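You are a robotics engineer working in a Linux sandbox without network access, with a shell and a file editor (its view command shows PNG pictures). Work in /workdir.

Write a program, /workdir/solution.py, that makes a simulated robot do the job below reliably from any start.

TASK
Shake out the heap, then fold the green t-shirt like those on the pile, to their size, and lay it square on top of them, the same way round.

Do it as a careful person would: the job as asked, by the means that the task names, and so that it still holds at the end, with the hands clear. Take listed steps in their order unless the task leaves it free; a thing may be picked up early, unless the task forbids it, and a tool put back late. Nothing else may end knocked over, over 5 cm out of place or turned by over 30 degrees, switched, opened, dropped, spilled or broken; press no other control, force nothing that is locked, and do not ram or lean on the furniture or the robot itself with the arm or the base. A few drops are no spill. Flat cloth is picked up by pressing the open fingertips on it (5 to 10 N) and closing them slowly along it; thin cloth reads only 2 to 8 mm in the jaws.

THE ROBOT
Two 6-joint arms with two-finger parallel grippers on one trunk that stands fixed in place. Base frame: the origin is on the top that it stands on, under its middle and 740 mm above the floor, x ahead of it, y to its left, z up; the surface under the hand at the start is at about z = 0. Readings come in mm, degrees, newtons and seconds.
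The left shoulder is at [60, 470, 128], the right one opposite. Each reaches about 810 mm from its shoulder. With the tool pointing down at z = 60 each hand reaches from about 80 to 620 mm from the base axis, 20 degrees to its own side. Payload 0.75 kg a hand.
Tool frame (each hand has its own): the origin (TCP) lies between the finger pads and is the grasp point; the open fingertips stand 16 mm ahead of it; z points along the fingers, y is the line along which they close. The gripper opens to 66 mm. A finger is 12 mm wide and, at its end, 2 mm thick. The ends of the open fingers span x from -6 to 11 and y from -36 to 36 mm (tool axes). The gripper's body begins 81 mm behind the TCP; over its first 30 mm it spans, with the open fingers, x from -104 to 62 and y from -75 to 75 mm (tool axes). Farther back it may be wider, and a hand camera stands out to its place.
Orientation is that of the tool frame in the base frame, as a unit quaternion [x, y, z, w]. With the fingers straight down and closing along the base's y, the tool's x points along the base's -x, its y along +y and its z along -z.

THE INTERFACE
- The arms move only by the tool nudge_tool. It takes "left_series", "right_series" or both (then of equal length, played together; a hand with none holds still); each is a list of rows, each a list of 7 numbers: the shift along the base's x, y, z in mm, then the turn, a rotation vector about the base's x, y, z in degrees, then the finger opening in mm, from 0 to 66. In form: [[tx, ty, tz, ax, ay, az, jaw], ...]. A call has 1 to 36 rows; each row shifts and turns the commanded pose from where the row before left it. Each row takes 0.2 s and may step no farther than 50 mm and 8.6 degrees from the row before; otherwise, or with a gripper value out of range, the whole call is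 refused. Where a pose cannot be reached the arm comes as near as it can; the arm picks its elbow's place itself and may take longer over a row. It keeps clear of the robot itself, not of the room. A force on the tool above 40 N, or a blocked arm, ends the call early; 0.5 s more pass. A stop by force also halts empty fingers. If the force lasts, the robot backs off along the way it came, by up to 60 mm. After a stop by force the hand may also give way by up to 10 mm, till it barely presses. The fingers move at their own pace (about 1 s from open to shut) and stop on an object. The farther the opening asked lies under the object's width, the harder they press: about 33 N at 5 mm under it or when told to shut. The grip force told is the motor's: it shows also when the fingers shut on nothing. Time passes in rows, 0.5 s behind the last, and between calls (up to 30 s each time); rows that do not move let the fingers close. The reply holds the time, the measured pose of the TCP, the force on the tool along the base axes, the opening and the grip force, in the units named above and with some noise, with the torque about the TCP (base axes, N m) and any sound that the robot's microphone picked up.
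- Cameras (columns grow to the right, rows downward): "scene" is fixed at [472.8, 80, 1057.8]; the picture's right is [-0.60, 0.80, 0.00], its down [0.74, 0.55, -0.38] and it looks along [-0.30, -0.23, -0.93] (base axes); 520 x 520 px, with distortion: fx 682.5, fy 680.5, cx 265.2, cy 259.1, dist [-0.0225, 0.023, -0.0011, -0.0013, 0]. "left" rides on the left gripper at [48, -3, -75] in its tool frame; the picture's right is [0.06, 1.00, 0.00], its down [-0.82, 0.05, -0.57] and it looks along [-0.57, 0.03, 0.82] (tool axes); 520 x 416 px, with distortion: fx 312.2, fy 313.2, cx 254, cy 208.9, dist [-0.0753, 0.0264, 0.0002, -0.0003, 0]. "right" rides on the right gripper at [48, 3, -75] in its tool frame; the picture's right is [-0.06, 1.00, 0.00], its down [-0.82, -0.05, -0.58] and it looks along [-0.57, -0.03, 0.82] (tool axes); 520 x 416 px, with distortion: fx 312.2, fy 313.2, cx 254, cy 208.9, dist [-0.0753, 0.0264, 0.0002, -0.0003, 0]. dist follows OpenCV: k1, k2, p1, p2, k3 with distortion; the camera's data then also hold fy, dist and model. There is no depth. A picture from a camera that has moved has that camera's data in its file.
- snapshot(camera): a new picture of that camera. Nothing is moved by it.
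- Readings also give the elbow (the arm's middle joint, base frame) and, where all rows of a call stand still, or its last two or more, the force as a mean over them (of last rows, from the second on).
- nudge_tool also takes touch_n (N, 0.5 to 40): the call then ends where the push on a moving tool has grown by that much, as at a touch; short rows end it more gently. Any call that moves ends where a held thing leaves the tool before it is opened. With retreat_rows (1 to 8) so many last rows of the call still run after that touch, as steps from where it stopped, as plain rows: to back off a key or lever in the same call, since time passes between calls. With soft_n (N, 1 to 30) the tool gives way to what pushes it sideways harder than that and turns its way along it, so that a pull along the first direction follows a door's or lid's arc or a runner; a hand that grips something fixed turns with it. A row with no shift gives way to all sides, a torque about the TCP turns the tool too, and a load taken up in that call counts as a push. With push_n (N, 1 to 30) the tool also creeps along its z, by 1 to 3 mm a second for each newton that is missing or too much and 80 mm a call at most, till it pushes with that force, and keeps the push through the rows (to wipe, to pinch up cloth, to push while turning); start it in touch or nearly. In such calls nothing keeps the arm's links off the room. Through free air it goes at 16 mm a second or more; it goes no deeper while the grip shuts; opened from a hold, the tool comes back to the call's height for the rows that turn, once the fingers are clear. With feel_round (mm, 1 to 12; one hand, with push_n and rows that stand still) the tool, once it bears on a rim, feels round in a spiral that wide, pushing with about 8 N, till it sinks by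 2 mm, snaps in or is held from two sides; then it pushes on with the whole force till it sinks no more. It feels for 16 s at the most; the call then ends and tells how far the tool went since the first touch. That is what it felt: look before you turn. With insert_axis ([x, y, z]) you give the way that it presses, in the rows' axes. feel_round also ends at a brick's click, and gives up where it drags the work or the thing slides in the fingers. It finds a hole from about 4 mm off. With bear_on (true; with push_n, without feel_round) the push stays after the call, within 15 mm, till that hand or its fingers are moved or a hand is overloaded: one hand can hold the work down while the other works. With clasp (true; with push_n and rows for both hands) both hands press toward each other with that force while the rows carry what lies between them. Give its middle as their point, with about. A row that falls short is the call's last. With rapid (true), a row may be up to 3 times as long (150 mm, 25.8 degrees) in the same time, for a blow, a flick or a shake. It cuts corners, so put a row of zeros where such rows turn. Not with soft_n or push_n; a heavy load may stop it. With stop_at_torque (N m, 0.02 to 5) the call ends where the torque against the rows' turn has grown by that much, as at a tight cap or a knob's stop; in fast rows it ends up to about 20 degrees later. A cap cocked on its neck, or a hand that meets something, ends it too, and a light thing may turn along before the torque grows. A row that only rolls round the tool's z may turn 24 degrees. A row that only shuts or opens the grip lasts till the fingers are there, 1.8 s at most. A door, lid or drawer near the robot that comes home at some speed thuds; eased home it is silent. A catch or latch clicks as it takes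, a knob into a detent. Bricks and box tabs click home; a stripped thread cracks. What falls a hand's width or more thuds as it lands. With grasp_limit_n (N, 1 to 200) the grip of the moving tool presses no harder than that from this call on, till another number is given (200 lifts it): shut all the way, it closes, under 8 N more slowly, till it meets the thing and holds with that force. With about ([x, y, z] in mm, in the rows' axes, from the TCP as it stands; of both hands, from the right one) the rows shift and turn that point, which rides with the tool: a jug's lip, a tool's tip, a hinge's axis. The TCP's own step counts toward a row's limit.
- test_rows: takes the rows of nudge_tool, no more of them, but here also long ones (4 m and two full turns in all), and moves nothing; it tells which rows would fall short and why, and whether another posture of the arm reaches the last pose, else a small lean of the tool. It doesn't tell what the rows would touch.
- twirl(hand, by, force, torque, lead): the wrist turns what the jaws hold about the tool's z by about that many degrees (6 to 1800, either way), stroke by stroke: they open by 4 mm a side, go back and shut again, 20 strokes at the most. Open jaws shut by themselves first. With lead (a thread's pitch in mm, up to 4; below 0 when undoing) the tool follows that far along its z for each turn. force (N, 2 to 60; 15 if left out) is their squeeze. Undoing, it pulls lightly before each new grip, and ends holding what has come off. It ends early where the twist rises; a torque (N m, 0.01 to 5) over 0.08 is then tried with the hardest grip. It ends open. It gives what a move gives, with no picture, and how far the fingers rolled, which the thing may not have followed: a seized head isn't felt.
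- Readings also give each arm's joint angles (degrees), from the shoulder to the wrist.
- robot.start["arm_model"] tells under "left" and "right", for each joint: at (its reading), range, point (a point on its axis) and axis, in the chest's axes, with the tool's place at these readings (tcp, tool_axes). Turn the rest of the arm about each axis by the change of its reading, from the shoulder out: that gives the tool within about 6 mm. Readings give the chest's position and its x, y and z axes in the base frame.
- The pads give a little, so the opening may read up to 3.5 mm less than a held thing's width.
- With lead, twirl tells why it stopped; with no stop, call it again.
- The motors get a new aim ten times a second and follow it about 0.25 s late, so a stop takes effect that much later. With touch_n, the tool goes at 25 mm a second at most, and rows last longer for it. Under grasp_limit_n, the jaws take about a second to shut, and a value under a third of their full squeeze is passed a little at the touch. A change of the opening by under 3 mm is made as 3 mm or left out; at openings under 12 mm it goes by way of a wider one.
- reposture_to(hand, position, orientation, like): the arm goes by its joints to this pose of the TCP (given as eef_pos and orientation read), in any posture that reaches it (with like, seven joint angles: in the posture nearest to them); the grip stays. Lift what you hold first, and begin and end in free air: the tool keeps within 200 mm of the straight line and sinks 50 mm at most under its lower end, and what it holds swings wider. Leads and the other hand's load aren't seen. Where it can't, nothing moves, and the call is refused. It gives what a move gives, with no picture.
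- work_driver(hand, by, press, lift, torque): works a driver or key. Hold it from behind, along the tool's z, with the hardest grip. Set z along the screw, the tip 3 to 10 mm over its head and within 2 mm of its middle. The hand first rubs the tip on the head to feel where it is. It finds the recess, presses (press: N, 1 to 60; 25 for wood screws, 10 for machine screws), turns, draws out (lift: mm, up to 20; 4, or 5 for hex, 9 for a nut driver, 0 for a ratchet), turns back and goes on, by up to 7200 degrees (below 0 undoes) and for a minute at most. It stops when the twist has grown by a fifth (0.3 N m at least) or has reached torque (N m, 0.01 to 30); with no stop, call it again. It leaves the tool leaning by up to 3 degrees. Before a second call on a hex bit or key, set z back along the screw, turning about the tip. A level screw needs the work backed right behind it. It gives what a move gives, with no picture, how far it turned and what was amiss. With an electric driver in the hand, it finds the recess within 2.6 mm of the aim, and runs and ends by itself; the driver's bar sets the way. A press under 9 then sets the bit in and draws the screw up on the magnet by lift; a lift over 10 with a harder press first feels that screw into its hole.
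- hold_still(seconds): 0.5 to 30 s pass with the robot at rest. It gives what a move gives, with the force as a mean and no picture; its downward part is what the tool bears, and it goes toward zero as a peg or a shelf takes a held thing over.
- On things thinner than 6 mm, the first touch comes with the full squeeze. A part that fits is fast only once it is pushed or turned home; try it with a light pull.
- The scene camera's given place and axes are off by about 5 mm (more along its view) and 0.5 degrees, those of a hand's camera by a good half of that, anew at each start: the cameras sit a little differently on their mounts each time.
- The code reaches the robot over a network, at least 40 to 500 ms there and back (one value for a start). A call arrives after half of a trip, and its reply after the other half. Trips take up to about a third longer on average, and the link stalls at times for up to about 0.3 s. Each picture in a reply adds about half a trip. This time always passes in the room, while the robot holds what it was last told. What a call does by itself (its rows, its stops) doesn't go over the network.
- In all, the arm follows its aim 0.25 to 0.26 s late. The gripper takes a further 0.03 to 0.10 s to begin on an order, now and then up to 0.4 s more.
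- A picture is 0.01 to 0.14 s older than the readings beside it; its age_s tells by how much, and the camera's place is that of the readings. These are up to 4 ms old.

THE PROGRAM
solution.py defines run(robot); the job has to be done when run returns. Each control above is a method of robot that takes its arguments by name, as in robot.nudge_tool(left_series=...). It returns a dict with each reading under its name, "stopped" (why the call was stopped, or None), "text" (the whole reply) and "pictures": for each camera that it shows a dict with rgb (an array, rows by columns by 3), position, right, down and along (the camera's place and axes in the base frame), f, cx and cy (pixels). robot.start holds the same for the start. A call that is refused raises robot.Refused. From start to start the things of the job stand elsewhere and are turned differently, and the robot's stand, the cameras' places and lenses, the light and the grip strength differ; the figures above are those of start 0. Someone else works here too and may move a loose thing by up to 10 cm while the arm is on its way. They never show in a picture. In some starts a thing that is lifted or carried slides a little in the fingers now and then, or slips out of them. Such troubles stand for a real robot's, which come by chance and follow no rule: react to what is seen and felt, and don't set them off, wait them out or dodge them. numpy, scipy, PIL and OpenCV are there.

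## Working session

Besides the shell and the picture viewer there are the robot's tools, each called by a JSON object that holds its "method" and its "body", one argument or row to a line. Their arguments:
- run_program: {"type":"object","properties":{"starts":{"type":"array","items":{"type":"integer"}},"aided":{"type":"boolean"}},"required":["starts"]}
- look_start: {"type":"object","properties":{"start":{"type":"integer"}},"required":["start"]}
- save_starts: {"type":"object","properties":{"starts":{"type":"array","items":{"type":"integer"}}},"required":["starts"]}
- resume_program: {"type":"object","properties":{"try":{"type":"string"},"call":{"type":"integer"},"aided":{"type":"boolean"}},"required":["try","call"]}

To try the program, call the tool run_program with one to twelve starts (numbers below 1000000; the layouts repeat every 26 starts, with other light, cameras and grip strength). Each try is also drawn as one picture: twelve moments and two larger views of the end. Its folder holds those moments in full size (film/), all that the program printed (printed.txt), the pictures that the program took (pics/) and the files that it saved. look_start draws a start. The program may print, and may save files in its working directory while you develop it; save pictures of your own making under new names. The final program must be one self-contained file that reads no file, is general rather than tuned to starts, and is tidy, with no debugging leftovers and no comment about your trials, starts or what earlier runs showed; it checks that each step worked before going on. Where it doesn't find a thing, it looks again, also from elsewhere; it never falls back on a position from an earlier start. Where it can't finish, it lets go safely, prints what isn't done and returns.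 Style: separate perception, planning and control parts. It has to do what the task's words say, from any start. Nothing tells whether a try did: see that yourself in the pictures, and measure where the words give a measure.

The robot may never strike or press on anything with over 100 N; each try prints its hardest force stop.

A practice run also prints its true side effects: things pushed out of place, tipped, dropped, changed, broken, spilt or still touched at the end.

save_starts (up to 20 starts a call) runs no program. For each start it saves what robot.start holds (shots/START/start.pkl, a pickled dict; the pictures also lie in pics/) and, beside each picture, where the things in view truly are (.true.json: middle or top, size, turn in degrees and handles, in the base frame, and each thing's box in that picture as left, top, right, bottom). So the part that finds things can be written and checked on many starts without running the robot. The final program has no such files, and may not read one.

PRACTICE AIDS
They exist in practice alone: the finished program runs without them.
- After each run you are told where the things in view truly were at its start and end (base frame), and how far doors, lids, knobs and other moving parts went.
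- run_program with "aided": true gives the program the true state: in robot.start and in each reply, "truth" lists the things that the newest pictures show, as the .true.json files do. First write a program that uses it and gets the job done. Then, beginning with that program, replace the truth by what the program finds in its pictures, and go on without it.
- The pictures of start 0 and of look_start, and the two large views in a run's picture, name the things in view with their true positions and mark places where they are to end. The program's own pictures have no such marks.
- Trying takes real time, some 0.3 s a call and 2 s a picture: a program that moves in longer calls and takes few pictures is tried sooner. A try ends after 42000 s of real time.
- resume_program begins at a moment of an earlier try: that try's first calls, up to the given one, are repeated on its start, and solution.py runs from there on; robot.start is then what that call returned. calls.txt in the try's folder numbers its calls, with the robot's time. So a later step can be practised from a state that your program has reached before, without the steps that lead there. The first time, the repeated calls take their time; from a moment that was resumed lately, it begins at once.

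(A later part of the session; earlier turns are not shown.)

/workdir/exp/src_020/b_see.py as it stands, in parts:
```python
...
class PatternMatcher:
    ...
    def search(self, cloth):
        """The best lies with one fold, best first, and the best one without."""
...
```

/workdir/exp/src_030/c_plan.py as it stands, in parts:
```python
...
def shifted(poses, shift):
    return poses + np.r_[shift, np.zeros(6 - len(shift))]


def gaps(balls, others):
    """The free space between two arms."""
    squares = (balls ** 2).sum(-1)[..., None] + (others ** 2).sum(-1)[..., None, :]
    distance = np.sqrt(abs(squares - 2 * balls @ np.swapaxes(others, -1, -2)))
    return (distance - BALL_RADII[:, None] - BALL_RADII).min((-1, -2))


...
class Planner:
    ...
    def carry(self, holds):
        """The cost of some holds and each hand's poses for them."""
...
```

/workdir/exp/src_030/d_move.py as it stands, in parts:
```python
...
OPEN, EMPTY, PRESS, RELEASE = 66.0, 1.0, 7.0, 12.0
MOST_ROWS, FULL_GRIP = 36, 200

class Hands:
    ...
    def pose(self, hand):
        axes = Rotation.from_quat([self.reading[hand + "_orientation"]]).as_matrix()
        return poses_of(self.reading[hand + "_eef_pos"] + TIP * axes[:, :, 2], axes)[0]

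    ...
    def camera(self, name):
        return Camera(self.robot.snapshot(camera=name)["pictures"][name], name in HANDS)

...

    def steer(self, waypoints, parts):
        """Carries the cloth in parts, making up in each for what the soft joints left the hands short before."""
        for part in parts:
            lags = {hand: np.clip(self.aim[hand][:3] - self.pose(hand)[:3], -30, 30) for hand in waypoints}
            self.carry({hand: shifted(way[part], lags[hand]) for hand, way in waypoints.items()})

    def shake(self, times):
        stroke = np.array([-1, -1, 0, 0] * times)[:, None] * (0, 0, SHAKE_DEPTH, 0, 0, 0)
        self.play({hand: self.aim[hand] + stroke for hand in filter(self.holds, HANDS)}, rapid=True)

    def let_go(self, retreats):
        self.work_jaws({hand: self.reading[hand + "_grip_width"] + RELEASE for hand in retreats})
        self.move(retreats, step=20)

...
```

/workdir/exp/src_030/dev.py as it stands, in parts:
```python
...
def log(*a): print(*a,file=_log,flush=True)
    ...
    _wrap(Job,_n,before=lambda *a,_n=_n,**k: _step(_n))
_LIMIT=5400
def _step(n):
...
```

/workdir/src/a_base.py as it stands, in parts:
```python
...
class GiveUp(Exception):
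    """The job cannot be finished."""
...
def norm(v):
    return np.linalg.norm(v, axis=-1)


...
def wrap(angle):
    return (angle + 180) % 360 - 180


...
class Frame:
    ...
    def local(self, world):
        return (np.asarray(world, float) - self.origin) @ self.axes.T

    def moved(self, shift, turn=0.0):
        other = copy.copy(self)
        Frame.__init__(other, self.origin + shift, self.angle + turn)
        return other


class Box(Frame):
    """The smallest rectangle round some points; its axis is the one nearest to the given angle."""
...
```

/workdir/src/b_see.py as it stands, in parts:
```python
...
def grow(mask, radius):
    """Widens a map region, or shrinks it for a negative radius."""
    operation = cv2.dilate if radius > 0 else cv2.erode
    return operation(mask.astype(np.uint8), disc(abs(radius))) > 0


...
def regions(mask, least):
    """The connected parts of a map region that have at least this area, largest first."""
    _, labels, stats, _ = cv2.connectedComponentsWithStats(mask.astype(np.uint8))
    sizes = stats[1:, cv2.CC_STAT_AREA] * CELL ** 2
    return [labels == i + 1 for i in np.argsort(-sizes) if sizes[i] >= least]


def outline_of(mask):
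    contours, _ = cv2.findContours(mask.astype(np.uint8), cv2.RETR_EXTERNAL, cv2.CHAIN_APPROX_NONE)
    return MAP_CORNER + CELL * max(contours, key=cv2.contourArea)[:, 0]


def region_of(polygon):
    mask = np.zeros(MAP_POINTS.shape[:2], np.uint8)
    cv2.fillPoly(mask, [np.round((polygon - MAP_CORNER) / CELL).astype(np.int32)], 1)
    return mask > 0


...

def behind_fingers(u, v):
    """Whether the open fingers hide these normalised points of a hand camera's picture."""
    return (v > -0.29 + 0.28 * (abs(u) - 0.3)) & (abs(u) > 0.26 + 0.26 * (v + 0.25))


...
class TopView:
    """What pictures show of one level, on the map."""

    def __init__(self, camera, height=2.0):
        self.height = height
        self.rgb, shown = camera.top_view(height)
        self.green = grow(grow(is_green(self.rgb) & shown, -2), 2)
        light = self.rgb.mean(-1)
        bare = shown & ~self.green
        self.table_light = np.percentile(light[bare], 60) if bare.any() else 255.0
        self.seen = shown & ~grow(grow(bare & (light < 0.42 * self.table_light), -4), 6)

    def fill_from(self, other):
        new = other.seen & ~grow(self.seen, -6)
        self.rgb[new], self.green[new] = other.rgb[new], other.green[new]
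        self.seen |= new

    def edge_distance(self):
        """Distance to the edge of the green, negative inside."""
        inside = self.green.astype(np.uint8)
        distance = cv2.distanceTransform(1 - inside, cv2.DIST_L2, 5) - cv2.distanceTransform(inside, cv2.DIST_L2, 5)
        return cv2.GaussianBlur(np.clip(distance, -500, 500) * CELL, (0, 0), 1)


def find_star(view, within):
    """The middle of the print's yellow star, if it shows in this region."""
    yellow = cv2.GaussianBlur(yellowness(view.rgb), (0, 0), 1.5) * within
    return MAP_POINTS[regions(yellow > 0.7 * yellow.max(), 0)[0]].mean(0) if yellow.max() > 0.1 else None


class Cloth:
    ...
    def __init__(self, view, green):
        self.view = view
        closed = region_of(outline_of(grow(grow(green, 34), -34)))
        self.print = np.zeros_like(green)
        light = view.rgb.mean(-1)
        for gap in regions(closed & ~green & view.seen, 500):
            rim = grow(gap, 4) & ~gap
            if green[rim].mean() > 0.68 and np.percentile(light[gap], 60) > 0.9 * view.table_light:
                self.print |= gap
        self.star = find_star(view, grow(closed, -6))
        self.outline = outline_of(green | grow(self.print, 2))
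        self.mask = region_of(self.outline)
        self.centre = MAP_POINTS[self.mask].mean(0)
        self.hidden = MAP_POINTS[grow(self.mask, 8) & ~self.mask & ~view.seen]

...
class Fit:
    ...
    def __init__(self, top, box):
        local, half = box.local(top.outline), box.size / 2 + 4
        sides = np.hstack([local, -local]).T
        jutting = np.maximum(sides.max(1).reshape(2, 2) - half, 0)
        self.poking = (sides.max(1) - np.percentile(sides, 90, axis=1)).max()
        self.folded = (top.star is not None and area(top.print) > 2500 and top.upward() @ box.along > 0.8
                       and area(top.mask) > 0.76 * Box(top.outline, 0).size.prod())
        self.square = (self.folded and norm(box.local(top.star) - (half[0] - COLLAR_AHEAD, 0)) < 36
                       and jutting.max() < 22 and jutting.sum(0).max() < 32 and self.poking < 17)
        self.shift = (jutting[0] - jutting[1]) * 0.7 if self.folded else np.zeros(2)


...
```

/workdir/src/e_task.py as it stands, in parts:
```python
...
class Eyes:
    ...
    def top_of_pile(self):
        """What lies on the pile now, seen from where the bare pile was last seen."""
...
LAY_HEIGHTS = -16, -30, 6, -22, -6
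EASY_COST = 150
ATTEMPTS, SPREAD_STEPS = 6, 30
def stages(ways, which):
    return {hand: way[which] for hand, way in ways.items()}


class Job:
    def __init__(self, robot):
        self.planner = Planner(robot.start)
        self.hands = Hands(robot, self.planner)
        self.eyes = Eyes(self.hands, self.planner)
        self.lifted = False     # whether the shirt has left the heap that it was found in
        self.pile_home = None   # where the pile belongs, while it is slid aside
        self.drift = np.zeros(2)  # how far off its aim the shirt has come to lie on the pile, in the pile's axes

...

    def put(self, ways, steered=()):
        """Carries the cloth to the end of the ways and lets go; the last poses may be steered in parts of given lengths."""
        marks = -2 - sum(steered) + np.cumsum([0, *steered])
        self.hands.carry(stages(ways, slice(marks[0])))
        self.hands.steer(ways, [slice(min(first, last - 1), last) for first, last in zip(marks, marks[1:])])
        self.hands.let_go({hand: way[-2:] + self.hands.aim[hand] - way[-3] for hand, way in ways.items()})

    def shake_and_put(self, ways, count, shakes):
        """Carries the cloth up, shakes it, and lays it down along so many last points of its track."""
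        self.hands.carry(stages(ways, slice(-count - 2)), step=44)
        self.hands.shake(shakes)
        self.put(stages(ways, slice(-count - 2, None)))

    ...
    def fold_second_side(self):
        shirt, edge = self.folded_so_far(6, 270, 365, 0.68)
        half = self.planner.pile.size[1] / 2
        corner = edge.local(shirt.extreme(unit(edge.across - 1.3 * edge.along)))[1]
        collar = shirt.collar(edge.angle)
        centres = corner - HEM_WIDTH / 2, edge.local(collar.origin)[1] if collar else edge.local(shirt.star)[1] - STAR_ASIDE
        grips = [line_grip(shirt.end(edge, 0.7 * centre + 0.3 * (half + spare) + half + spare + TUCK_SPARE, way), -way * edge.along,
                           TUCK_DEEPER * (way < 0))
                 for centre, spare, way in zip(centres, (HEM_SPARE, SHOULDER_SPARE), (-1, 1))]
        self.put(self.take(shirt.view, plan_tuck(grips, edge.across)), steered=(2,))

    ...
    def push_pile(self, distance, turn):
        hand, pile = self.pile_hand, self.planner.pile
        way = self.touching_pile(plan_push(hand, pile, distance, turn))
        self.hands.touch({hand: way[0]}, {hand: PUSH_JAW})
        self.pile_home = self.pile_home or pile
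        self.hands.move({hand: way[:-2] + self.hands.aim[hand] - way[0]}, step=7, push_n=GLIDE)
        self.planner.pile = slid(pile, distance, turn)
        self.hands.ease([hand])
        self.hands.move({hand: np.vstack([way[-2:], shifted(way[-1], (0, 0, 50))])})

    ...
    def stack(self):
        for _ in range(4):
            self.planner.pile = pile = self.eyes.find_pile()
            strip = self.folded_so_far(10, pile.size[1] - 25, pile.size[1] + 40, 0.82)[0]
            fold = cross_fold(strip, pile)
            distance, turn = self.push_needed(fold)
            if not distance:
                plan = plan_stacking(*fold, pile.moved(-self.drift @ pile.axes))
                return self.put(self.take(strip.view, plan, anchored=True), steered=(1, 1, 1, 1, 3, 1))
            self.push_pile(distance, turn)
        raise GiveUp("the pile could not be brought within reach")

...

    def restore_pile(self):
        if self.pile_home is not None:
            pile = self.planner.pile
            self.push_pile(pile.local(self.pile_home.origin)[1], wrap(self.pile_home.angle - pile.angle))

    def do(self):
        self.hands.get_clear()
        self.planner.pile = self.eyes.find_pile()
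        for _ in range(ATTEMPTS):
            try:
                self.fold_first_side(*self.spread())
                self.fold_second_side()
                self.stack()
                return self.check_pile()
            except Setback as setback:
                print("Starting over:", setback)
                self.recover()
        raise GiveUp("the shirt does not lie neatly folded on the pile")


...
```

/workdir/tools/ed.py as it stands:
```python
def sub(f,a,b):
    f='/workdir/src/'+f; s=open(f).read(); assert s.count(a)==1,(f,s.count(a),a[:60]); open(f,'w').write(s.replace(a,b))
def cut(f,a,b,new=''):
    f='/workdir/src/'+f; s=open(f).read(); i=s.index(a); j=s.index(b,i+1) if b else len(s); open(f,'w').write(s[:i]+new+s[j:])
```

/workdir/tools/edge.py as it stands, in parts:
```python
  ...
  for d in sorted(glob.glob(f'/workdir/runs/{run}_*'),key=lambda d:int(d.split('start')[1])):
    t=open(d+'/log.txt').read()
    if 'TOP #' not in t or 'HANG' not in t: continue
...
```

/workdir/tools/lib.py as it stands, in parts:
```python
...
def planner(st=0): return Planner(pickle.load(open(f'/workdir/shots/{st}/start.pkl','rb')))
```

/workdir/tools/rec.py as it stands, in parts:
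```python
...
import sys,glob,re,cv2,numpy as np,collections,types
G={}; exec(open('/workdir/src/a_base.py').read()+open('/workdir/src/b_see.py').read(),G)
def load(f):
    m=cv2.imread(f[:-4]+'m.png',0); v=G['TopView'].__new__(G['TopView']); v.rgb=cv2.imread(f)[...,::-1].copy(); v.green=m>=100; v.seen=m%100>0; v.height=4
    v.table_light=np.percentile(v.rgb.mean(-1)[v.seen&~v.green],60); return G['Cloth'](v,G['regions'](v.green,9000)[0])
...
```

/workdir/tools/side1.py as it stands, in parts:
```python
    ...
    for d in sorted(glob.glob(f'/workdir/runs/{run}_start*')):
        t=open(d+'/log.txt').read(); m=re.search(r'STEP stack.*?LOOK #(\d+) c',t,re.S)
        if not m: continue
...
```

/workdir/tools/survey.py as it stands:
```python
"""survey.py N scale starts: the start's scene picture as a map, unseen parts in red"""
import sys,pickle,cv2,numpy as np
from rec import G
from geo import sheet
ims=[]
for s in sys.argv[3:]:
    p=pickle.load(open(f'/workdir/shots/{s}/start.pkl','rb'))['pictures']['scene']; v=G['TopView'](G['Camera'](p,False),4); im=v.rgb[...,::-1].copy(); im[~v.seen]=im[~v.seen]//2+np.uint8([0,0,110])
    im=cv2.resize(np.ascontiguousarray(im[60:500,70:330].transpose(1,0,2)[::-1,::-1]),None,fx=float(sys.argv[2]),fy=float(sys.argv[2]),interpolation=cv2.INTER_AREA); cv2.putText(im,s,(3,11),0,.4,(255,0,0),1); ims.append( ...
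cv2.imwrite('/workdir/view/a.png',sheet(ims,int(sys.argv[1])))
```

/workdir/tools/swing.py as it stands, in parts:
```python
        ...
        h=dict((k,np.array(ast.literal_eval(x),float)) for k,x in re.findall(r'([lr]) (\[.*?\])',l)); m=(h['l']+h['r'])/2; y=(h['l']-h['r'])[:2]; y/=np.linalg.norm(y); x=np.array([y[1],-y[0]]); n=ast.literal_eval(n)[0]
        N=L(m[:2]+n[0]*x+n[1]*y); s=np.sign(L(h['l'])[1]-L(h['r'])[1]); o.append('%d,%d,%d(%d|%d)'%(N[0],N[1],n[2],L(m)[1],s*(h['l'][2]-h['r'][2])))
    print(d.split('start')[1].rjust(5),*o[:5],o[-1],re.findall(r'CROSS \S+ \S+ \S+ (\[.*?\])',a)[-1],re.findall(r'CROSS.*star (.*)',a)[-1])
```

View /workdir/view/a.png

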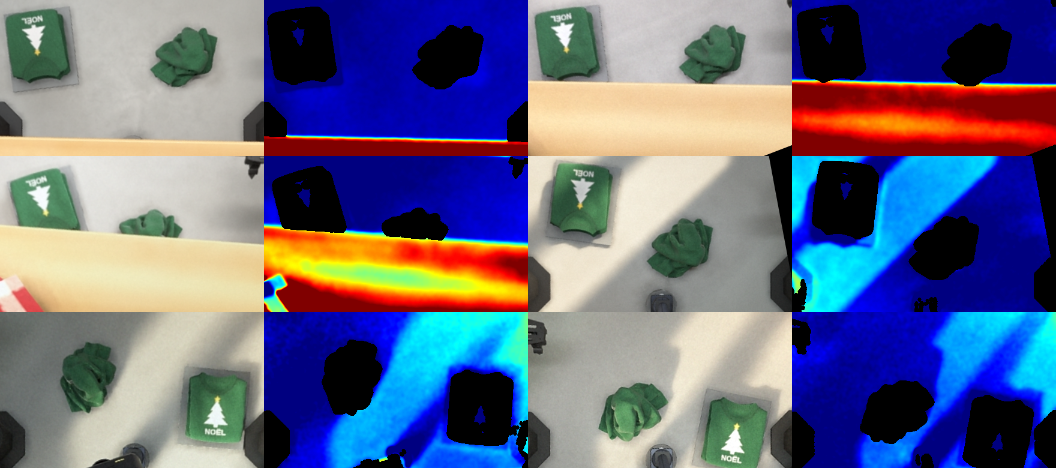

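```bash
cd /workdir/tools && cat > _e.py <<'E'
from ed import *
sub('b_see.py','''        light = self.rgb.mean(-1)
        bare = shown & ~self.green
        self.table_light = np.percentile(light[bare], 60) if bare.any() else 255.0
        self.seen = shown & ~grow(grow(bare & (light < 0.42 * self.table_light), -4), 6)
''','''        light, warm = self.rgb.mean(-1), cv2.GaussianBlur(warmth(self.rgb), (0, 0), 2)
        bare = shown & ~self.green
        self.table_light = np.percentile(light[bare], 60) if bare.any() else 255.0
        dark = bare & (light < 0.42 * self.table_light)
        self.seen = shown & ~grow(grow(dark, -4), 6)
        if not camera.on_hand:
            wood = bare & ~dark & (warm > np.percentile(warm[self.seen & ~grow(self.green, 10)], 10) + 0.12)
            self.seen &= ~grow(grow(grow(wood, -14), 70), -50) & ~grow(grow(grow(grow(dark, -2), 24), -22) & bare, 8)
''')
sub('b_see.py','''def behind_fingers(u, v):''','''def warmth(rgb):
    r, _, b = np.moveaxis(rgb.astype(np.float32), -1, 0)
    return (r - b) / (r + b + 10)


def behind_fingers(u, v):''')
sub('b_see.py','''"""What pictures show of one level, on the map."""''','''"""What pictures show of one level, on the map. The dark robot and wooden furniture hide parts of it."""''')
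sub('b_see.py','self.star = find_star(view, grow(closed, -6))','self.star = find_star(view, grow(closed, -6) & grow(view.seen, 4))')
E
python _e.py; python survey.py 4 .6 3 237 2046 12 15 261 1171 227 268 248 271 0
```

```text
(no output)
```

View /workdir/view/a.png

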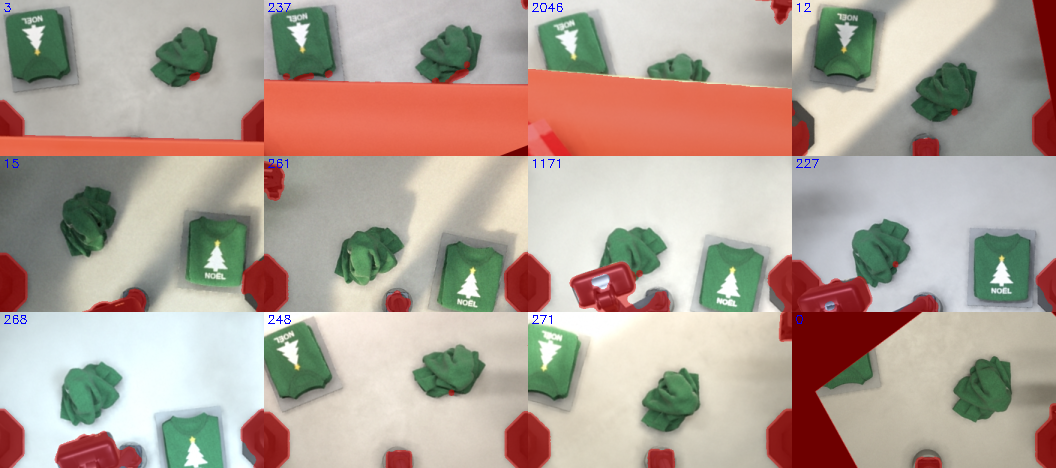

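```bash
cd /workdir/tools && cat > _e.py <<'E'
from ed import *
sub('b_see.py','''            self.seen &= ~grow(grow(grow(wood, -14), 70), -50) & ~grow(grow(grow(grow(dark, -2), 24), -22) & bare, 8)
''','''            self.seen &= ~grow(grow(grow(wood, -14), 70), -44)
            for body in regions(grow(dark, -2), 2000):
                self.seen &= ~grow(region_of(outline_of(grow(grow(body, 30), -28))) & bare, 8)
''')
E
python _e.py; python survey.py 6 .4 3 237 2046 12 15 261 1171 227 268 248 271 0; cat > _c.py <<'E'
import sys,pickle,cv2,numpy as np,glob,os,time
from rec import G
O={}; exec(open('/workdir/exp/src_030/a_base.py').read()+open('/workdir/exp/src_030/b_see.py').read(),O)
for s in sorted(os.listdir('/workdir/shots'),key=int):
    p=pickle.load(open(f'/workdir/shots/{s}/start.pkl','rb'))['pictures']['scene']; t=time.time(); v=G['TopView'](G['Camera'](p,False),4); t=time.time()-t; o=O['TopView'](O['Camera'](p,False),4)
    P=G['MAP_POINTS']; zone=(P[...,0]>70)&(P[...,0]<460)&(abs(P[...,1])<380)
    a=G['area'](o.seen&~v.seen&zone)
    if a>300: print(s,int(a),'%.2f'%t,end=' | ')
E
python _c.py
```

```text
1 648 0.06 | 2 836 0.07 | 3 636 0.05 | 4 536 0.06 | 6 696 0.06 | 7 420 0.07 | 8 424 0.07 | 9 7312 0.06 | 10 1600 0.05 | 11 7864 0.06 | 12 380 0.06 | 13 7640 0.06 | 14 640 0.06 | 15 780 0.07 | 16 520 0.06 | 17 1168 0.06 | 18 840 0.05 | 19 768 0.06 | 20 6992 0.06 | 21 424 0.06 | 22 10300 0.06 | 23 11752 0.06 | 24 1312 0.05 | 25 904 0.06 | 26 440 0.05 | 27 616 0.07 | 28 440 0.05 | 29 10008 0.06 | 30 460 0.05 | 31 684 0.05 | 32 6104 0.05 | 33 768 0.06 | 34 472 0.06 | 35 2388 0.05 | 36 1240 0.05 | 38 920 0.05 | 39 508 0.06 | 40 336 0.05 | 41 696 0.06 | 42 10492 0.05 | 43 368 0.06 | 44 320 0.04 | 45 804 0.05 | 200 732 0.05 | 201 684 0.07 | 203 420 0.07 | 204 708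 0.06 | 205 4420 0.06 | 206 1128 0.06 | 207 712 0.06 | 208 6876 0.06 | 209 540 0.05 | 210 984 0.06 | 211 496 0.05 | 212 620 0.06 | 213 496 0.05 | 214 824 0.06 | 215 316 0.07 | 216 800 0.07 | 217 4444 0.05 | 218 1368 0.07 | 219 3280 0.07 | 220 536 0.07 | 221 9752 0.07 | 222 964 0.07 | 223 620 0.08 | 225 780 0.07 | 226 560 0.06 | 227 1296 0.07 | 228 1468 0.06 | 229 580 0.07 | 230 12064 0.07 | 231 15768 0.06 | 232 416 0.06 | 233 812 0.06 | 234 8848 0.06 | 235 636 0.07 | 236 760 0.07 | 237 121768 0.05 | 239 652 0.06 | 240 580 0.07 | 241 684 0.07 | 242 724 0.07 | 243 5844 0.07 | 244 1284 0.06 | 247 5116 0.07 | 248 736 0.07 | 249 548 0.07 | 250 484 0.06 | 252 504 0.07 | 253 788 0.07 | 255 764 0.07 | 256 732 0.07 | 257 4000 0.08 | 258 1188 0.08 | 259 524 0.06 | 261 1216 0.07 | 263 1232 0.06 | 264 640 0.06 | 265 744 0.06 | 266 6860 0.06 | 267 668 0.07 | 268 2076 0.07 | 269 3472 0.06 | 270 340 0.06 | 271 732 0.07 | 272 808 0.06 | 273 5928 0.07 | 274 856 0.07 | 275 656 0.06 | 276 428 0.06 | 277 332 0.06 | 1171 9812 0.07 | 2046 127724 0.06 | 
```

View /workdir/view/a.png

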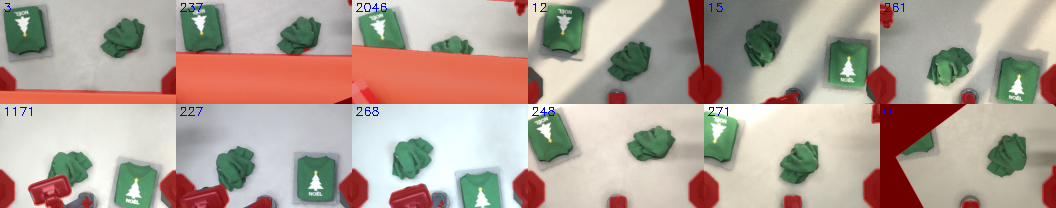

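```bash
cd /workdir/tools && cat > err.py <<'E'
"""err.py run: what each steered stride left the hands short (along, span, level) """
import sys,glob,re,ast,numpy as np
for d in sorted(glob.glob(f'/workdir/runs/{sys.argv[1]}_start*')):
    t=open(d+'/log.txt').read()
    if 'STEP stack' not in t or 'STEP check' not in t: continue
    t=t[t.index('STEP stack'):]; t=t[:t.index('STEP check')]
    R=[[(np.array(ast.literal_eval(p)),np.array(ast.literal_eval(c))[:3]) for p,c in sorted([(p,c) for h,p,c in sorted(re.findall(r'\| ([lr]) (\[.*?\]) c(\[.*?\])',l))],key=lambda x:0)] for l in t.split('\n') if l.startswith('carry')]
    o=[]
    for a,b in zip(R,R[1:]):
        E=[b[k][0]-(b[k][1]-np.clip(a[k][1]-a[k][0],-30,30)) for k in(0,1)]; u=(b[0][0]-b[1][0])[:2]; u=u/np.linalg.norm(u); D=E[0]-E[1]
        o.append('%d,%d,%d'%(D[:2]@(u[1],-u[0]),D[:2]@u,D[2]))
    print(d.split('start')[1].rjust(5),'B' if int(d.split('start')[1])%26 in(1,7,8,15,19,21) else 'A',' '.join(o))
E
python err.py 030
```

```text
10212 A 0,-1,0 -3,-3,14 5,4,-15 0,1,-5 -4,2,7 0,0,1
10250 A 2,-2,1 0,0,2 1,1,4 0,0,0 -5,0,-4 2,-1,0
 1171 B -2,-1,-5 0,0,-3 0,0,4 8,6,-5 0,0,10 1,3,9
  118 A 0,0,0 2,1,-7 -1,0,1 -2,2,1 -1,0,1 0,-2,-3
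 3569 B -1,-3,-4 0,0,-6 0,3,0 9,5,-2 -1,0,18 0,0,2
  583 A 0,0,5 0,0,0 0,0,-6 -1,1,-3 1,0,1 1,-1,-1
 6369 A -2,0,3 0,1,1 -4,1,9 0,1,-2 -3,3,-3 6,-1,-4
 6556 A 0,-1,2 5,0,-7 -4,0,3 3,3,9 1,1,-4 0,-3,-1
 7722 A 0,-3,1 0,1,1 0,-1,2 -1,-1,1 5,-2,1 1,-4,-2
 7928 A 1,0,9 0,0,-5 -1,2,5 0,0,-11 0,2,4 6,0,-4
 8940 A 0,2,5 0,1,5 1,0,-3 -4,0,-12 3,2,6 1,0,-1
```

```bash
cd /workdir/tools && cat > _e.py <<'E'
from ed import *
cut('d_move.py','    def steer(self','    def shake(','''    def steer(self, goals):
        """Carries the cloth to these poses, making up for what the soft joints leave the hands short."""
        for _ in range(3):
            lags = {hand: np.clip(self.aim[hand][:3] - self.pose(hand)[:3], -MOST_LAG, MOST_LAG) for hand in goals}
            self.carry({hand: shifted(goal, lags[hand]) for hand, goal in goals.items()})
            if all(norm(goal[:3] - self.pose(hand)[:3]) < 5 for hand, goal in goals.items()):
                return

''')
sub('d_move.py','MOST_ROWS, FULL_GRIP = 36, 200','MOST_ROWS, MOST_LAG, FULL_GRIP = 36, 36, 200')
cut('e_task.py','    def put(self','    def shake_and_put(','''    def put(self, ways, strides=()):
        """Carries the cloth to the end of the ways and lets go; the last legs may be steered, each in so many strides."""
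        self.hands.carry(stages(ways, slice(-2 - len(strides))))
        for leg, count in enumerate(strides, -3 - len(strides)):
            for share in np.arange(1, count + 1) / count:
                self.hands.steer({hand: blend(way[leg], way[leg + 1], share) for hand, way in ways.items()})
        self.hands.let_go({hand: way[-2:] + self.hands.aim[hand] - way[-3] for hand, way in ways.items()})

''')
sub('e_task.py','steered=(2,))','TUCK_STRIDES)')
sub('e_task.py','steered=(1, 1, 1, 1, 3, 1))','STACK_STRIDES)')
sub('e_task.py','EASY_COST = 150','TUCK_STRIDES, STACK_STRIDES = (1, 1), (1, 2, 3, 3, 2, 1, 1, 1, 1)\nEASY_COST = 150')
sub('c_plan.py','''def gaps(balls, others):''','''def blend(start, goal, share):
    return start + share * np.r_[goal[:3] - start[:3], wrap(goal[3:] - start[3:])]


def gaps(balls, others):''')
E
python _e.py; cat > _c.py <<'E'
import sys,glob,re,ast,numpy as np
for B in (0,1):
  A=[]
  for run in ('026','027','028','029','030'):
    for d in sorted(glob.glob(f'/workdir/runs/{run}_start*')):
        s=int(d.split('start')[1])
        if (s%26 in(1,7,8,15,19,21))!=B: continue
        t=open(d+'/log.txt').read()
        if 'CROSS' not in t: continue
        pre=t[:t.index('CROSS')]
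        size=ast.literal_eval(re.findall(r'PILE #\d+ \(\[.*?\], \S+ (\[.*?\])',pre)[0]); W=[ast.literal_eval(w) for w in re.findall(r'WIDTHS (.*)',pre)][-2:]
        c=re.search(r'CROSS \[.*?\] \S+ (\[.*?\]) box (\[.*?\]) star (\[.*?\])',t); m=re.search(r'seen over (\[.*?\]) (\[.*?\])',t)
        o=np.add(ast.literal_eval(m[1]),ast.literal_eval(m[2])) if m else [np.nan]*2
        A.append([*size,*W[0][:3],*W[1],*ast.literal_eval(c[1]),*ast.literal_eval(c[2]),ast.literal_eval(c[3])[1],*o])
        if B: print(run,s,A[-1][:-2],o)
  A=np.array(A,float); print(len(A),'size2 first3 strip5 pinches2 box2 starlat over2'); np.set_printoptions(suppress=True,linewidth=200); print(np.nanmedian(A,0).round(0)); print(np.nanstd(A,0).round(0))
E
python _c.py
```

```text
30 size2 first3 strip5 pinches2 box2 starlat over2
[220. 182. 246. 244. 242. 186. 176. 170. 172. 176.  51. -50. 432. 188.  -6.   8.  18.]
[2. 3. 7. 6. 8. 6. 7. 9. 8. 9. 5. 4. 4. 6. 6. 9. 8.]
026 15 [220, 182, 242, 240, 244, 178, 186, 186, 186, 200, 59, -44, 433, 200, -16] [30 42]
026 21 [219, 182, 264, 252, 250, 194, 182, 176, 176, 172, 55, -45, 434, 204, -8] [30 48]
026 8 [216, 180, 242, 254, 260, 190, 190, 192, 196, 200, 56, -50, 436, 201, -21] [nan, nan]Traceback (most recent call last):
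  File "/workdir/tools/_c.py", line 8, in <module>
    t=open(d+'/log.txt').read()
      ~~~~^^^^^^^^^^^^^^
FileNotFoundError: [Errno 2] No such file or directory: '/workdir/runs/027_start8/log.txt'
```

```bash
cd /workdir/tools && sed -i "s|        t=open(d+'/log.txt').read()|        if not glob.glob(d+'/log.txt'): continue\n        t=open(d+'/log.txt').read()|" _c.py && cp _c.py ab.py && python ab.py
```

```text
30 size2 first3 strip5 pinches2 box2 starlat over2
[220. 182. 246. 244. 242. 186. 176. 170. 172. 176.  51. -50. 432. 188.  -6.   8.  18.]
[2. 3. 7. 6. 8. 6. 7. 9. 8. 9. 5. 4. 4. 6. 6. 9. 8.]
026 15 [220, 182, 242, 240, 244, 178, 186, 186, 186, 200, 59, -44, 433, 200, -16] [30 42]
026 21 [219, 182, 264, 252, 250, 194, 182, 176, 176, 172, 55, -45, 434, 204, -8] [30 48]
026 8 [216, 180, 242, 254, 260, 190, 190, 192, 196, 200, 56, -50, 436, 201, -21] [nan, nan]
028 21 [219, 181, 258, 258, 252, 195, 188, 182, 174, 172, 59, -51, 434, 198, -9] [20 29]
028 27 [225, 188, 250, 242, 234, 182, 172, 168, 170, 186, 46, -54, 432, 190, 0] [23 30]
028 33 [223, 185, 256, 252, 254, 196, 192, 186, 179, 180, 60, -53, 432, 196, -8] [ 6 17]
028 8 [216, 180, 246, 254, 258, 194, 186, 184, 188, 190, 61, -46, 434, 200, -16] [ 8 36]
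029 487 [218, 178, 245, 241, 239, 174, 165, 163, 163, 171, 54, -46, 431, 178, -10] [nan, nan]
029 8751 [217, 180, 250, 256, 260, 197, 189, 186, 183, 184, 59, -48, 444, 201, -16] [nan, nan]
030 1171 [222, 186, 238, 242, 230, 189, 183, 170, 187, 209, 43, -57, 427, 212, 5] [35 36]
030 3569 [219, 181, 242, 244, 248, 188, 178, 178, 184, 194, 57, -43, 437, 197, -12] [ 6 38]
11 size2 first3 strip5 pinches2 box2 starlat over2
[219. 181. 246. 252. 250. 190. 186. 182. 183. 186.  57. -48. 434. 200. -10.  22.  36.]
[ 3.  3.  8.  6. 10.  7.  8.  9.  9. 12.  6.  4.  4.  8.  7. 11.  9.]
```

```bash
cd /workdir/tools && cat > _e.py <<'E'
from ed import *
cut('e_task.py','    def restore_pile(self','    def do(self','''    def restore_pile(self):
        """Slides the pile back to where it was found, and checks that from where it was seen then."""
        if self.pile_home is None:
            return
        home, self.eyes.sighting = self.pile_home
        for _ in range(3):
            pile = self.planner.pile
            self.push_pile(pile.local(home.origin)[1], wrap(home.angle - pile.angle))
            astray = Box(self.eyes.top_of_pile().outline, 0).origin - self.eyes.sighting.box.origin
            self.planner.pile = home.moved(astray)
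            if abs(astray @ home.across) < 32:
                return
        raise GiveUp("the pile is not back in its place")

''')
sub('e_task.py','self.pile_home = self.pile_home or pile','self.pile_home = self.pile_home or (pile, self.eyes.sighting)')
sub('e_task.py','# where the pile belongs, while it is slid aside','# where the pile belongs and how it looked there, while it is slid aside')
sub('b_see.py','(jutting[0] - jutting[1]) * 0.7','(jutting[0] - jutting[1]) * 0.4')
sub('dev.py','_LIMIT=5400','_LIMIT=11000')
E
python _e.py; export OMP_NUM_THREADS=1; python make.py; (python fake.py 0 21 3 &  python fake.py 1 12 15; wait); python - <<'E'
import numpy as np
r=np.random.default_rng(31); S=[int(x) for x in r.integers(11000,99999,60)]
B=[s for s in S if s%26 in(1,7,8,15,19,21)]; A=[s for s in S if s not in B]; print([(s,s%26) for s in B[:8]],[(s,s%26) for s in A[:9]])
E
```

```text
[]
1 t 132 cpu 22 slack -4 gap 22 plan_stacking []
0 t 180 cpu 23 slack -12 gap 33 pushed ['FAKE slack left -12.0 [409. 398.  10. -83.  -0.  11.]', 'FAKE slack left -12.0 [423. 137.  10. -90.  -0. -11.]']
12 t 131 cpu 17 slack 1 gap 34 plan_stacking []
21 t 135 cpu 25 slack -5 gap 20 plan_stacking ['FAKE slack right -5.0 [ -17. -309.   77.  114.   48.   34.]', 'FAKE slack right -5.0 [ -17. -309.   77.  114.   48.   34.]']
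15 t 128 cpu 20 slack -7 gap 23 plan_stacking ['FAKE slack right -7.0 [  67. -324.  116.   86.   42.   30.]']
3 t 174 cpu 24 slack -12 gap 35 pushed ['FAKE slack left -12.0 [376. 421.  10. -84.  -0.   0.]', 'FAKE slack left -12.0 [387. 161.   9. -91.  -0. -22.]']
[(59808, 8), (54905, 19), (17023, 19), (61953, 21), (14529, 21), (27437, 7), (78955, 19), (98559, 19)] [(91381, 17), (70872, 22), (18009, 17), (53056, 16), (42522, 12), (71290, 24), (73057, 23), (15557, 9), (26711, 9)]
```

{"method": "run_program", "body": {
  "starts": [59808,54905,61953,27437,91381,70872,53056,42522,71290,73057,15557,237]
}}

```text
start 59808: the program ran to its end; ended at 211 s after 103 calls; force stops 0; side effects: none; picture: runs/035_start59808/film.png
truly, at the start (base frame, mm): green t-shirt middle [215.0, 146.0, 32.0], its own corners (two of the hem, then the upper outer ends) [[137.0, 137.0, 1.0], [209.0, 149.0, 1.0], [271.0, 51.0, 1.0], [156.0, 219.0, 1.0]], the middle of its top edge [301.0, 129.0, 5.0], 21% lying open; advent wreath leaflet middle [293.0, -821.0, 93.0], turned -92.0 degrees
truly, at the end (base frame, mm): green t-shirt middle [-1.0, -195.0, 62.0], its own corners (two of the hem, then the upper outer ends) [[53.0, -135.0, 57.0], [96.0, -241.0, 56.0], [40.0, -217.0, 68.0], [44.0, -201.0, 60.0]], the middle of its top edge [114.0, -203.0, 51.0], 30% lying open; folded green t-shirt middle [32.0, -204.0, 39.0], turned -83.0 degrees; advent wreath leaflet middle [293.0, -821.0, 93.0], turned -92.0 degrees; folded green t-shirt middle [44.0, -193.0, 18.0], turned -85.0 degrees; pile board middle [37.0, -199.0, 4.0], turned -84.0 degrees

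start 54905: the program ran to its end; ended at 215 s after 120 calls; force stops 0; side effects: none; picture: runs/035_start54905/film.png
truly, at the start (base frame, mm): green t-shirt middle [187.0, 160.0, 32.0], its own corners (two of the hem, then the upper outer ends) [[113.0, 132.0, 1.0], [179.0, 162.0, 1.0], [264.0, 81.0, 1.0], [111.0, 217.0, 1.0]], the middle of its top edge [274.0, 164.0, 5.0], 21% lying open; folded green t-shirt middle [133.0, -251.0, 39.0], turned -91.0 degrees; folded green t-shirt middle [143.0, -254.0, 18.0], turned -94.0 degrees; pile board middle [138.0, -247.0, 4.0], turned -93.0 degrees; advent wreath leaflet middle [419.0, -776.0, 93.0], turned -83.0 degrees
truly, at the end (base frame, mm): green t-shirt middle [115.0, -244.0, 66.0], its own corners (two of the hem, then the upper outer ends) [[203.0, -219.0, 56.0], [179.0, -303.0, 56.0], [185.0, -256.0, 65.0], [147.0, -285.0, 71.0]], the middle of its top edge [228.0, -231.0, 51.0], 29% lying open; folded green t-shirt middle [133.0, -251.0, 39.0], turned -91.0 degrees; pile board middle [138.0, -247.0, 4.0], turned -93.0 degrees; advent wreath leaflet middle [419.0, -776.0, 93.0], turned -83.0 degrees

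start 61953: the program ran to its end; ended at 1000 s after 484 calls; force stops 0; side effects: none; picture: runs/035_start61953/film.png
truly, at the start (base frame, mm): green t-shirt middle [171.0, 190.0, 32.0], its own corners (two of the hem, then the upper outer ends) [[93.0, 178.0, 1.0], [164.0, 193.0, 1.0], [230.0, 97.0, 1.0], [109.0, 262.0, 1.0]], the middle of its top edge [257.0, 176.0, 5.0], 20% lying open; folded green t-shirt middle [53.0, -236.0, 39.0], turned -81.0 degrees
truly, at the end (base frame, mm): green t-shirt middle [11.0, -249.0, 64.0], its own corners (two of the hem, then the upper outer ends) [[72.0, -200.0, 61.0], [74.0, -337.0, 57.0], [74.0, -247.0, 53.0], [69.0, -270.0, 64.0]], the middle of its top edge [132.0, -212.0, 51.0], 31% lying open; folded green t-shirt middle [43.0, -247.0, 39.0], turned -82.0 degrees; folded green t-shirt middle [55.0, -238.0, 18.0], turned -84.0 degrees; pile board middle [47.0, -242.0, 4.0], turned -82.0 degrees; advent wreath leaflet middle [301.0, -812.0, 93.0], turned -87.0 degrees
Starting over: stopped in row 16 (left hand): the held thing left the tool; the commanded pose is now the measured one

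start 27437: the program ran to its end; ended at 256 s after 128 calls; force stops 0; side effects: none; picture: runs/035_start27437/film.png
truly, at the start (base frame, mm): green t-shirt middle [193.0, 193.0, 32.0], its own corners (two of the hem, then the upper outer ends) [[126.0, 152.0, 1.0], [186.0, 193.0, 1.0], [284.0, 130.0, 1.0], [109.0, 235.0, 1.0]], the middle of its top edge [278.0, 213.0, 5.0], 20% lying open; folded green t-shirt middle [202.0, -261.0, 39.0], turned -96.0 degrees; folded green t-shirt middle [212.0, -261.0, 18.0], turned -98.0 degrees; pile board middle [208.0, -257.0, 4.0], turned -97.0 degrees
truly, at the end (base frame, mm): green t-shirt middle [184.0, -257.0, 66.0], its own corners (two of the hem, then the upper outer ends) [[286.0, -205.0, 55.0], [248.0, -311.0, 63.0], [221.0, -240.0, 63.0], [239.0, -297.0, 76.0]], the middle of its top edge [293.0, -284.0, 51.0], 28% lying open; folded green t-shirt middle [202.0, -261.0, 39.0], turned -96.0 degrees; folded green t-shirt middle [212.0, -261.0, 18.0], turned -98.0 degrees; pile board middle [208.0, -257.0, 4.0], turned -97.0 degrees; advent wreath leaflet middle [470.0, -788.0, 93.0], turned -83.0 degrees

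start 91381: the program ran to its end; ended at 247 s after 116 calls; force stops 0; side effects: none; picture: runs/035_start91381/film.png
truly, at the start (base frame, mm): green t-shirt middle [220.0, -133.0, 32.0], its own corners (two of the hem, then the upper outer ends) [[295.0, -107.0, 1.0], [228.0, -134.0, 1.0], [146.0, -51.0, 1.0], [294.0, -192.0, 1.0]], the middle of its top edge [134.0, -134.0, 5.0], 20% lying open; folded green t-shirt middle [302.0, 279.0, 39.0], turned 87.0 degrees; folded green t-shirt middle [292.0, 281.0, 18.0], turned 85.0 degrees; pile board middle [296.0, 275.0, 4.0], turned 86.0 degrees
truly, at the end (base frame, mm): green t-shirt middle [300.0, 272.0, 66.0], its own corners (two of the hem, then the upper outer ends) [[225.0, 239.0, 54.0], [233.0, 316.0, 63.0], [238.0, 281.0, 63.0], [238.0, 288.0, 80.0]], the middle of its top edge [193.0, 257.0, 51.0], 29% lying open; folded green t-shirt middle [302.0, 279.0, 39.0], turned 87.0 degrees; folded green t-shirt middle [292.0, 281.0, 18.0], turned 85.0 degrees; pile board middle [296.0, 275.0, 4.0], turned 86.0 degrees

start 70872: the program ran to its end; ended at 230 s after 128 calls; force stops 0; side effects: none; picture: runs/035_start70872/film.png
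truly, at the start (base frame, mm): green t-shirt middle [232.0, -160.0, 32.0], its own corners (two of the hem, then the upper outer ends) [[311.0, -158.0, 1.0], [238.0, -164.0, 1.0], [185.0, -60.0, 1.0], [284.0, -239.0, 1.0]], the middle of its top edge [148.0, -135.0, 5.0], 20% lying open; folded green t-shirt middle [408.0, 308.0, 39.0], turned 87.0 degrees; folded green t-shirt middle [398.0, 305.0, 18.0], turned 84.0 degrees; pile board middle [402.0, 304.0, 4.0], turned 85.0 degrees
truly, at the end (base frame, mm): green t-shirt middle [415.0, 316.0, 69.0], its own corners (two of the hem, then the upper outer ends) [[326.0, 271.0, 62.0], [326.0, 364.0, 61.0], [404.0, 299.0, 67.0], [359.0, 324.0, 62.0]], the middle of its top edge [316.0, 338.0, 51.0], 26% lying open; folded green t-shirt middle [408.0, 310.0, 39.0], turned 84.0 degrees; folded green t-shirt middle [398.0, 310.0, 18.0], turned 81.0 degrees; pile board middle [402.0, 306.0, 4.0], turned 83.0 degrees

start 53056: the program ran to its end; ended at 260 s after 130 calls; force stops 0; side effects: none; picture: runs/035_start53056/film.png
truly, at the start (base frame, mm): green t-shirt middle [183.0, -42.0, 32.0], its own corners (two of the hem, then the upper outer ends) [[262.0, -52.0, 1.0], [189.0, -47.0, 1.0], [152.0, 63.0, 1.0], [224.0, -128.0, 1.0]], the middle of its top edge [105.0, -5.0, 5.0], 21% lying open; folded green t-shirt middle [322.0, 291.0, 39.0], turned 105.0 degrees; folded green t-shirt middle [312.0, 280.0, 18.0], turned 102.0 degrees; pile board middle [318.0, 285.0, 4.0], turned 103.0 degrees
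truly, at the end (base frame, mm): green t-shirt middle [327.0, 290.0, 66.0], its own corners (two of the hem, then the upper outer ends) [[275.0, 214.0, 53.0], [213.0, 332.0, 54.0], [302.0, 257.0, 64.0], [270.0, 302.0, 72.0]], the middle of its top edge [234.0, 266.0, 51.0], 26% lying open; folded green t-shirt middle [324.0, 293.0, 39.0], turned 106.0 degrees; folded green t-shirt middle [315.0, 283.0, 18.0], turned 103.0 degrees; pile board middle [318.0, 290.0, 4.0], turned 103.0 degrees

start 42522: the program ran to its end; ended at 206 s after 105 calls; force stops 0; side effects: none; picture: runs/035_start42522/film.png
truly, at the start (base frame, mm): green t-shirt middle [187.0, -74.0, 32.0], its own corners (two of the hem, then the upper outer ends) [[266.0, -73.0, 1.0], [193.0, -78.0, 1.0], [142.0, 27.0, 1.0], [238.0, -153.0, 1.0]], the middle of its top edge [104.0, -48.0, 5.0], 21% lying open; folded green t-shirt middle [347.0, 259.0, 39.0], turned 83.0 degrees; folded green t-shirt middle [337.0, 263.0, 18.0], turned 80.0 degrees; pile board middle [341.0, 255.0, 4.0], turned 82.0 degrees
truly, at the end (base frame, mm): green t-shirt middle [345.0, 256.0, 66.0], its own corners (two of the hem, then the upper outer ends) [[256.0, 207.0, 67.0], [256.0, 370.0, 53.0], [319.0, 258.0, 64.0], [290.0, 279.0, 77.0]], the middle of its top edge [243.0, 258.0, 51.0], 28% lying open; folded green t-shirt middle [347.0, 259.0, 39.0], turned 83.0 degrees; folded green t-shirt middle [337.0, 263.0, 18.0], turned 80.0 degrees; pile board middle [341.0, 255.0, 4.0], turned 82.0 degrees

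start 71290: the program ran to its end; ended at 254 s after 131 calls; force stops 0; side effects: none; picture: runs/035_start71290/film.png
truly, at the start (base frame, mm): green t-shirt middle [128.0, -160.0, 32.0], its own corners (two of the hem, then the upper outer ends) [[206.0, -174.0, 1.0], [133.0, -165.0, 1.0], [102.0, -53.0, 1.0], [164.0, -247.0, 1.0]], the middle of its top edge [51.0, -119.0, 5.0], 21% lying open; folded green t-shirt middle [363.0, 242.0, 39.0], turned 82.0 degrees; folded green t-shirt middle [353.0, 241.0, 18.0], turned 80.0 degrees; pile board middle [357.0, 238.0, 4.0], turned 81.0 degrees
truly, at the end (base frame, mm): green t-shirt middle [374.0, 236.0, 66.0], its own corners (two of the hem, then the upper outer ends) [[298.0, 195.0, 55.0], [290.0, 278.0, 63.0], [346.0, 222.0, 67.0], [316.0, 243.0, 71.0]], the middle of its top edge [261.0, 249.0, 53.0], 28% lying open; folded green t-shirt middle [353.0, 241.0, 18.0], turned 80.0 degrees; pile board middle [357.0, 238.0, 4.0], turned 81.0 degrees

start 73057: the program ran to its end; ended at 249 s after 117 calls; force stops 0; side effects: none; picture: runs/035_start73057/film.png
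truly, at the start (base frame, mm): green t-shirt middle [210.0, -136.0, 32.0], its own corners (two of the hem, then the upper outer ends) [[289.0, -142.0, 1.0], [216.0, -141.0, 1.0], [174.0, -32.0, 1.0], [254.0, -220.0, 1.0]], the middle of its top edge [129.0, -103.0, 5.0], 21% lying open; folded green t-shirt middle [278.0, 294.0, 39.0], turned 81.0 degrees; folded green t-shirt middle [268.0, 296.0, 18.0], turned 78.0 degrees; pile board middle [272.0, 291.0, 4.0], turned 80.0 degrees
truly, at the end (base frame, mm): green t-shirt middle [282.0, 281.0, 69.0], its own corners (two of the hem, then the upper outer ends) [[197.0, 256.0, 63.0], [230.0, 346.0, 51.0], [261.0, 279.0, 73.0], [234.0, 292.0, 80.0]], the middle of its top edge [173.0, 293.0, 51.0], 28% lying open; folded green t-shirt middle [278.0, 294.0, 39.0], turned 81.0 degrees; folded green t-shirt middle [268.0, 296.0, 18.0], turned 78.0 degrees; pile board middle [272.0, 291.0, 4.0], turned 80.0 degrees

start 15557: the program ran to its end; ended at 213 s after 106 calls; force stops 0; side effects: none; picture: runs/035_start15557/film.png
truly, at the start (base frame, mm): green t-shirt middle [86.0, -184.0, 32.0], its own corners (two of the hem, then the upper outer ends) [[165.0, -178.0, 1.0], [92.0, -187.0, 1.0], [34.0, -86.0, 1.0], [142.0, -260.0, 1.0]], the middle of its top edge [1.0, -163.0, 5.0], 20% lying open; folded green t-shirt middle [329.0, 292.0, 39.0], turned 85.0 degrees; folded green t-shirt middle [319.0, 290.0, 18.0], turned 82.0 degrees; pile board middle [323.0, 288.0, 4.0], turned 83.0 degrees
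truly, at the end (base frame, mm): green t-shirt middle [331.0, 283.0, 65.0], its own corners (two of the hem, then the upper outer ends) [[242.0, 265.0, 55.0], [269.0, 372.0, 58.0], [284.0, 280.0, 63.0], [283.0, 324.0, 71.0]], the middle of its top edge [223.0, 278.0, 51.0], 27% lying open; folded green t-shirt middle [329.0, 292.0, 39.0], turned 85.0 degrees; folded green t-shirt middle [319.0, 290.0, 18.0], turned 82.0 degrees; pile board middle [323.0, 288.0, 4.0], turned 83.0 degrees

start 237: the program ran to its end; ended at 393 s after 157 calls; force stops 0; side effects: none; picture: runs/035_start237/film.png
truly, at the start (base frame, mm): green t-shirt middle [308.0, -178.0, 32.0], its own corners (two of the hem, then the upper outer ends) [[387.0, -178.0, 1.0], [315.0, -182.0, 1.0], [265.0, -77.0, 1.0], [358.0, -258.0, 1.0]], the middle of its top edge [226.0, -151.0, 5.0], 21% lying open; folded green t-shirt middle [341.0, 308.0, 39.0], turned 98.0 degrees; folded green t-shirt middle [329.0, 297.0, 18.0], turned 96.0 degrees; pile board middle [336.0, 303.0, 4.0], turned 97.0 degrees
truly, at the end (base frame, mm): green t-shirt middle [351.0, 298.0, 64.0], its own corners (two of the hem, then the upper outer ends) [[262.0, 222.0, 56.0], [256.0, 341.0, 56.0], [300.0, 289.0, 59.0], [302.0, 317.0, 81.0]], the middle of its top edge [254.0, 264.0, 52.0], 28% lying open; folded green t-shirt middle [345.0, 301.0, 39.0], turned 99.0 degrees; folded green t-shirt middle [332.0, 292.0, 18.0], turned 96.0 degrees; pile board middle [337.0, 300.0, 4.0], turned 96.0 degrees
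```

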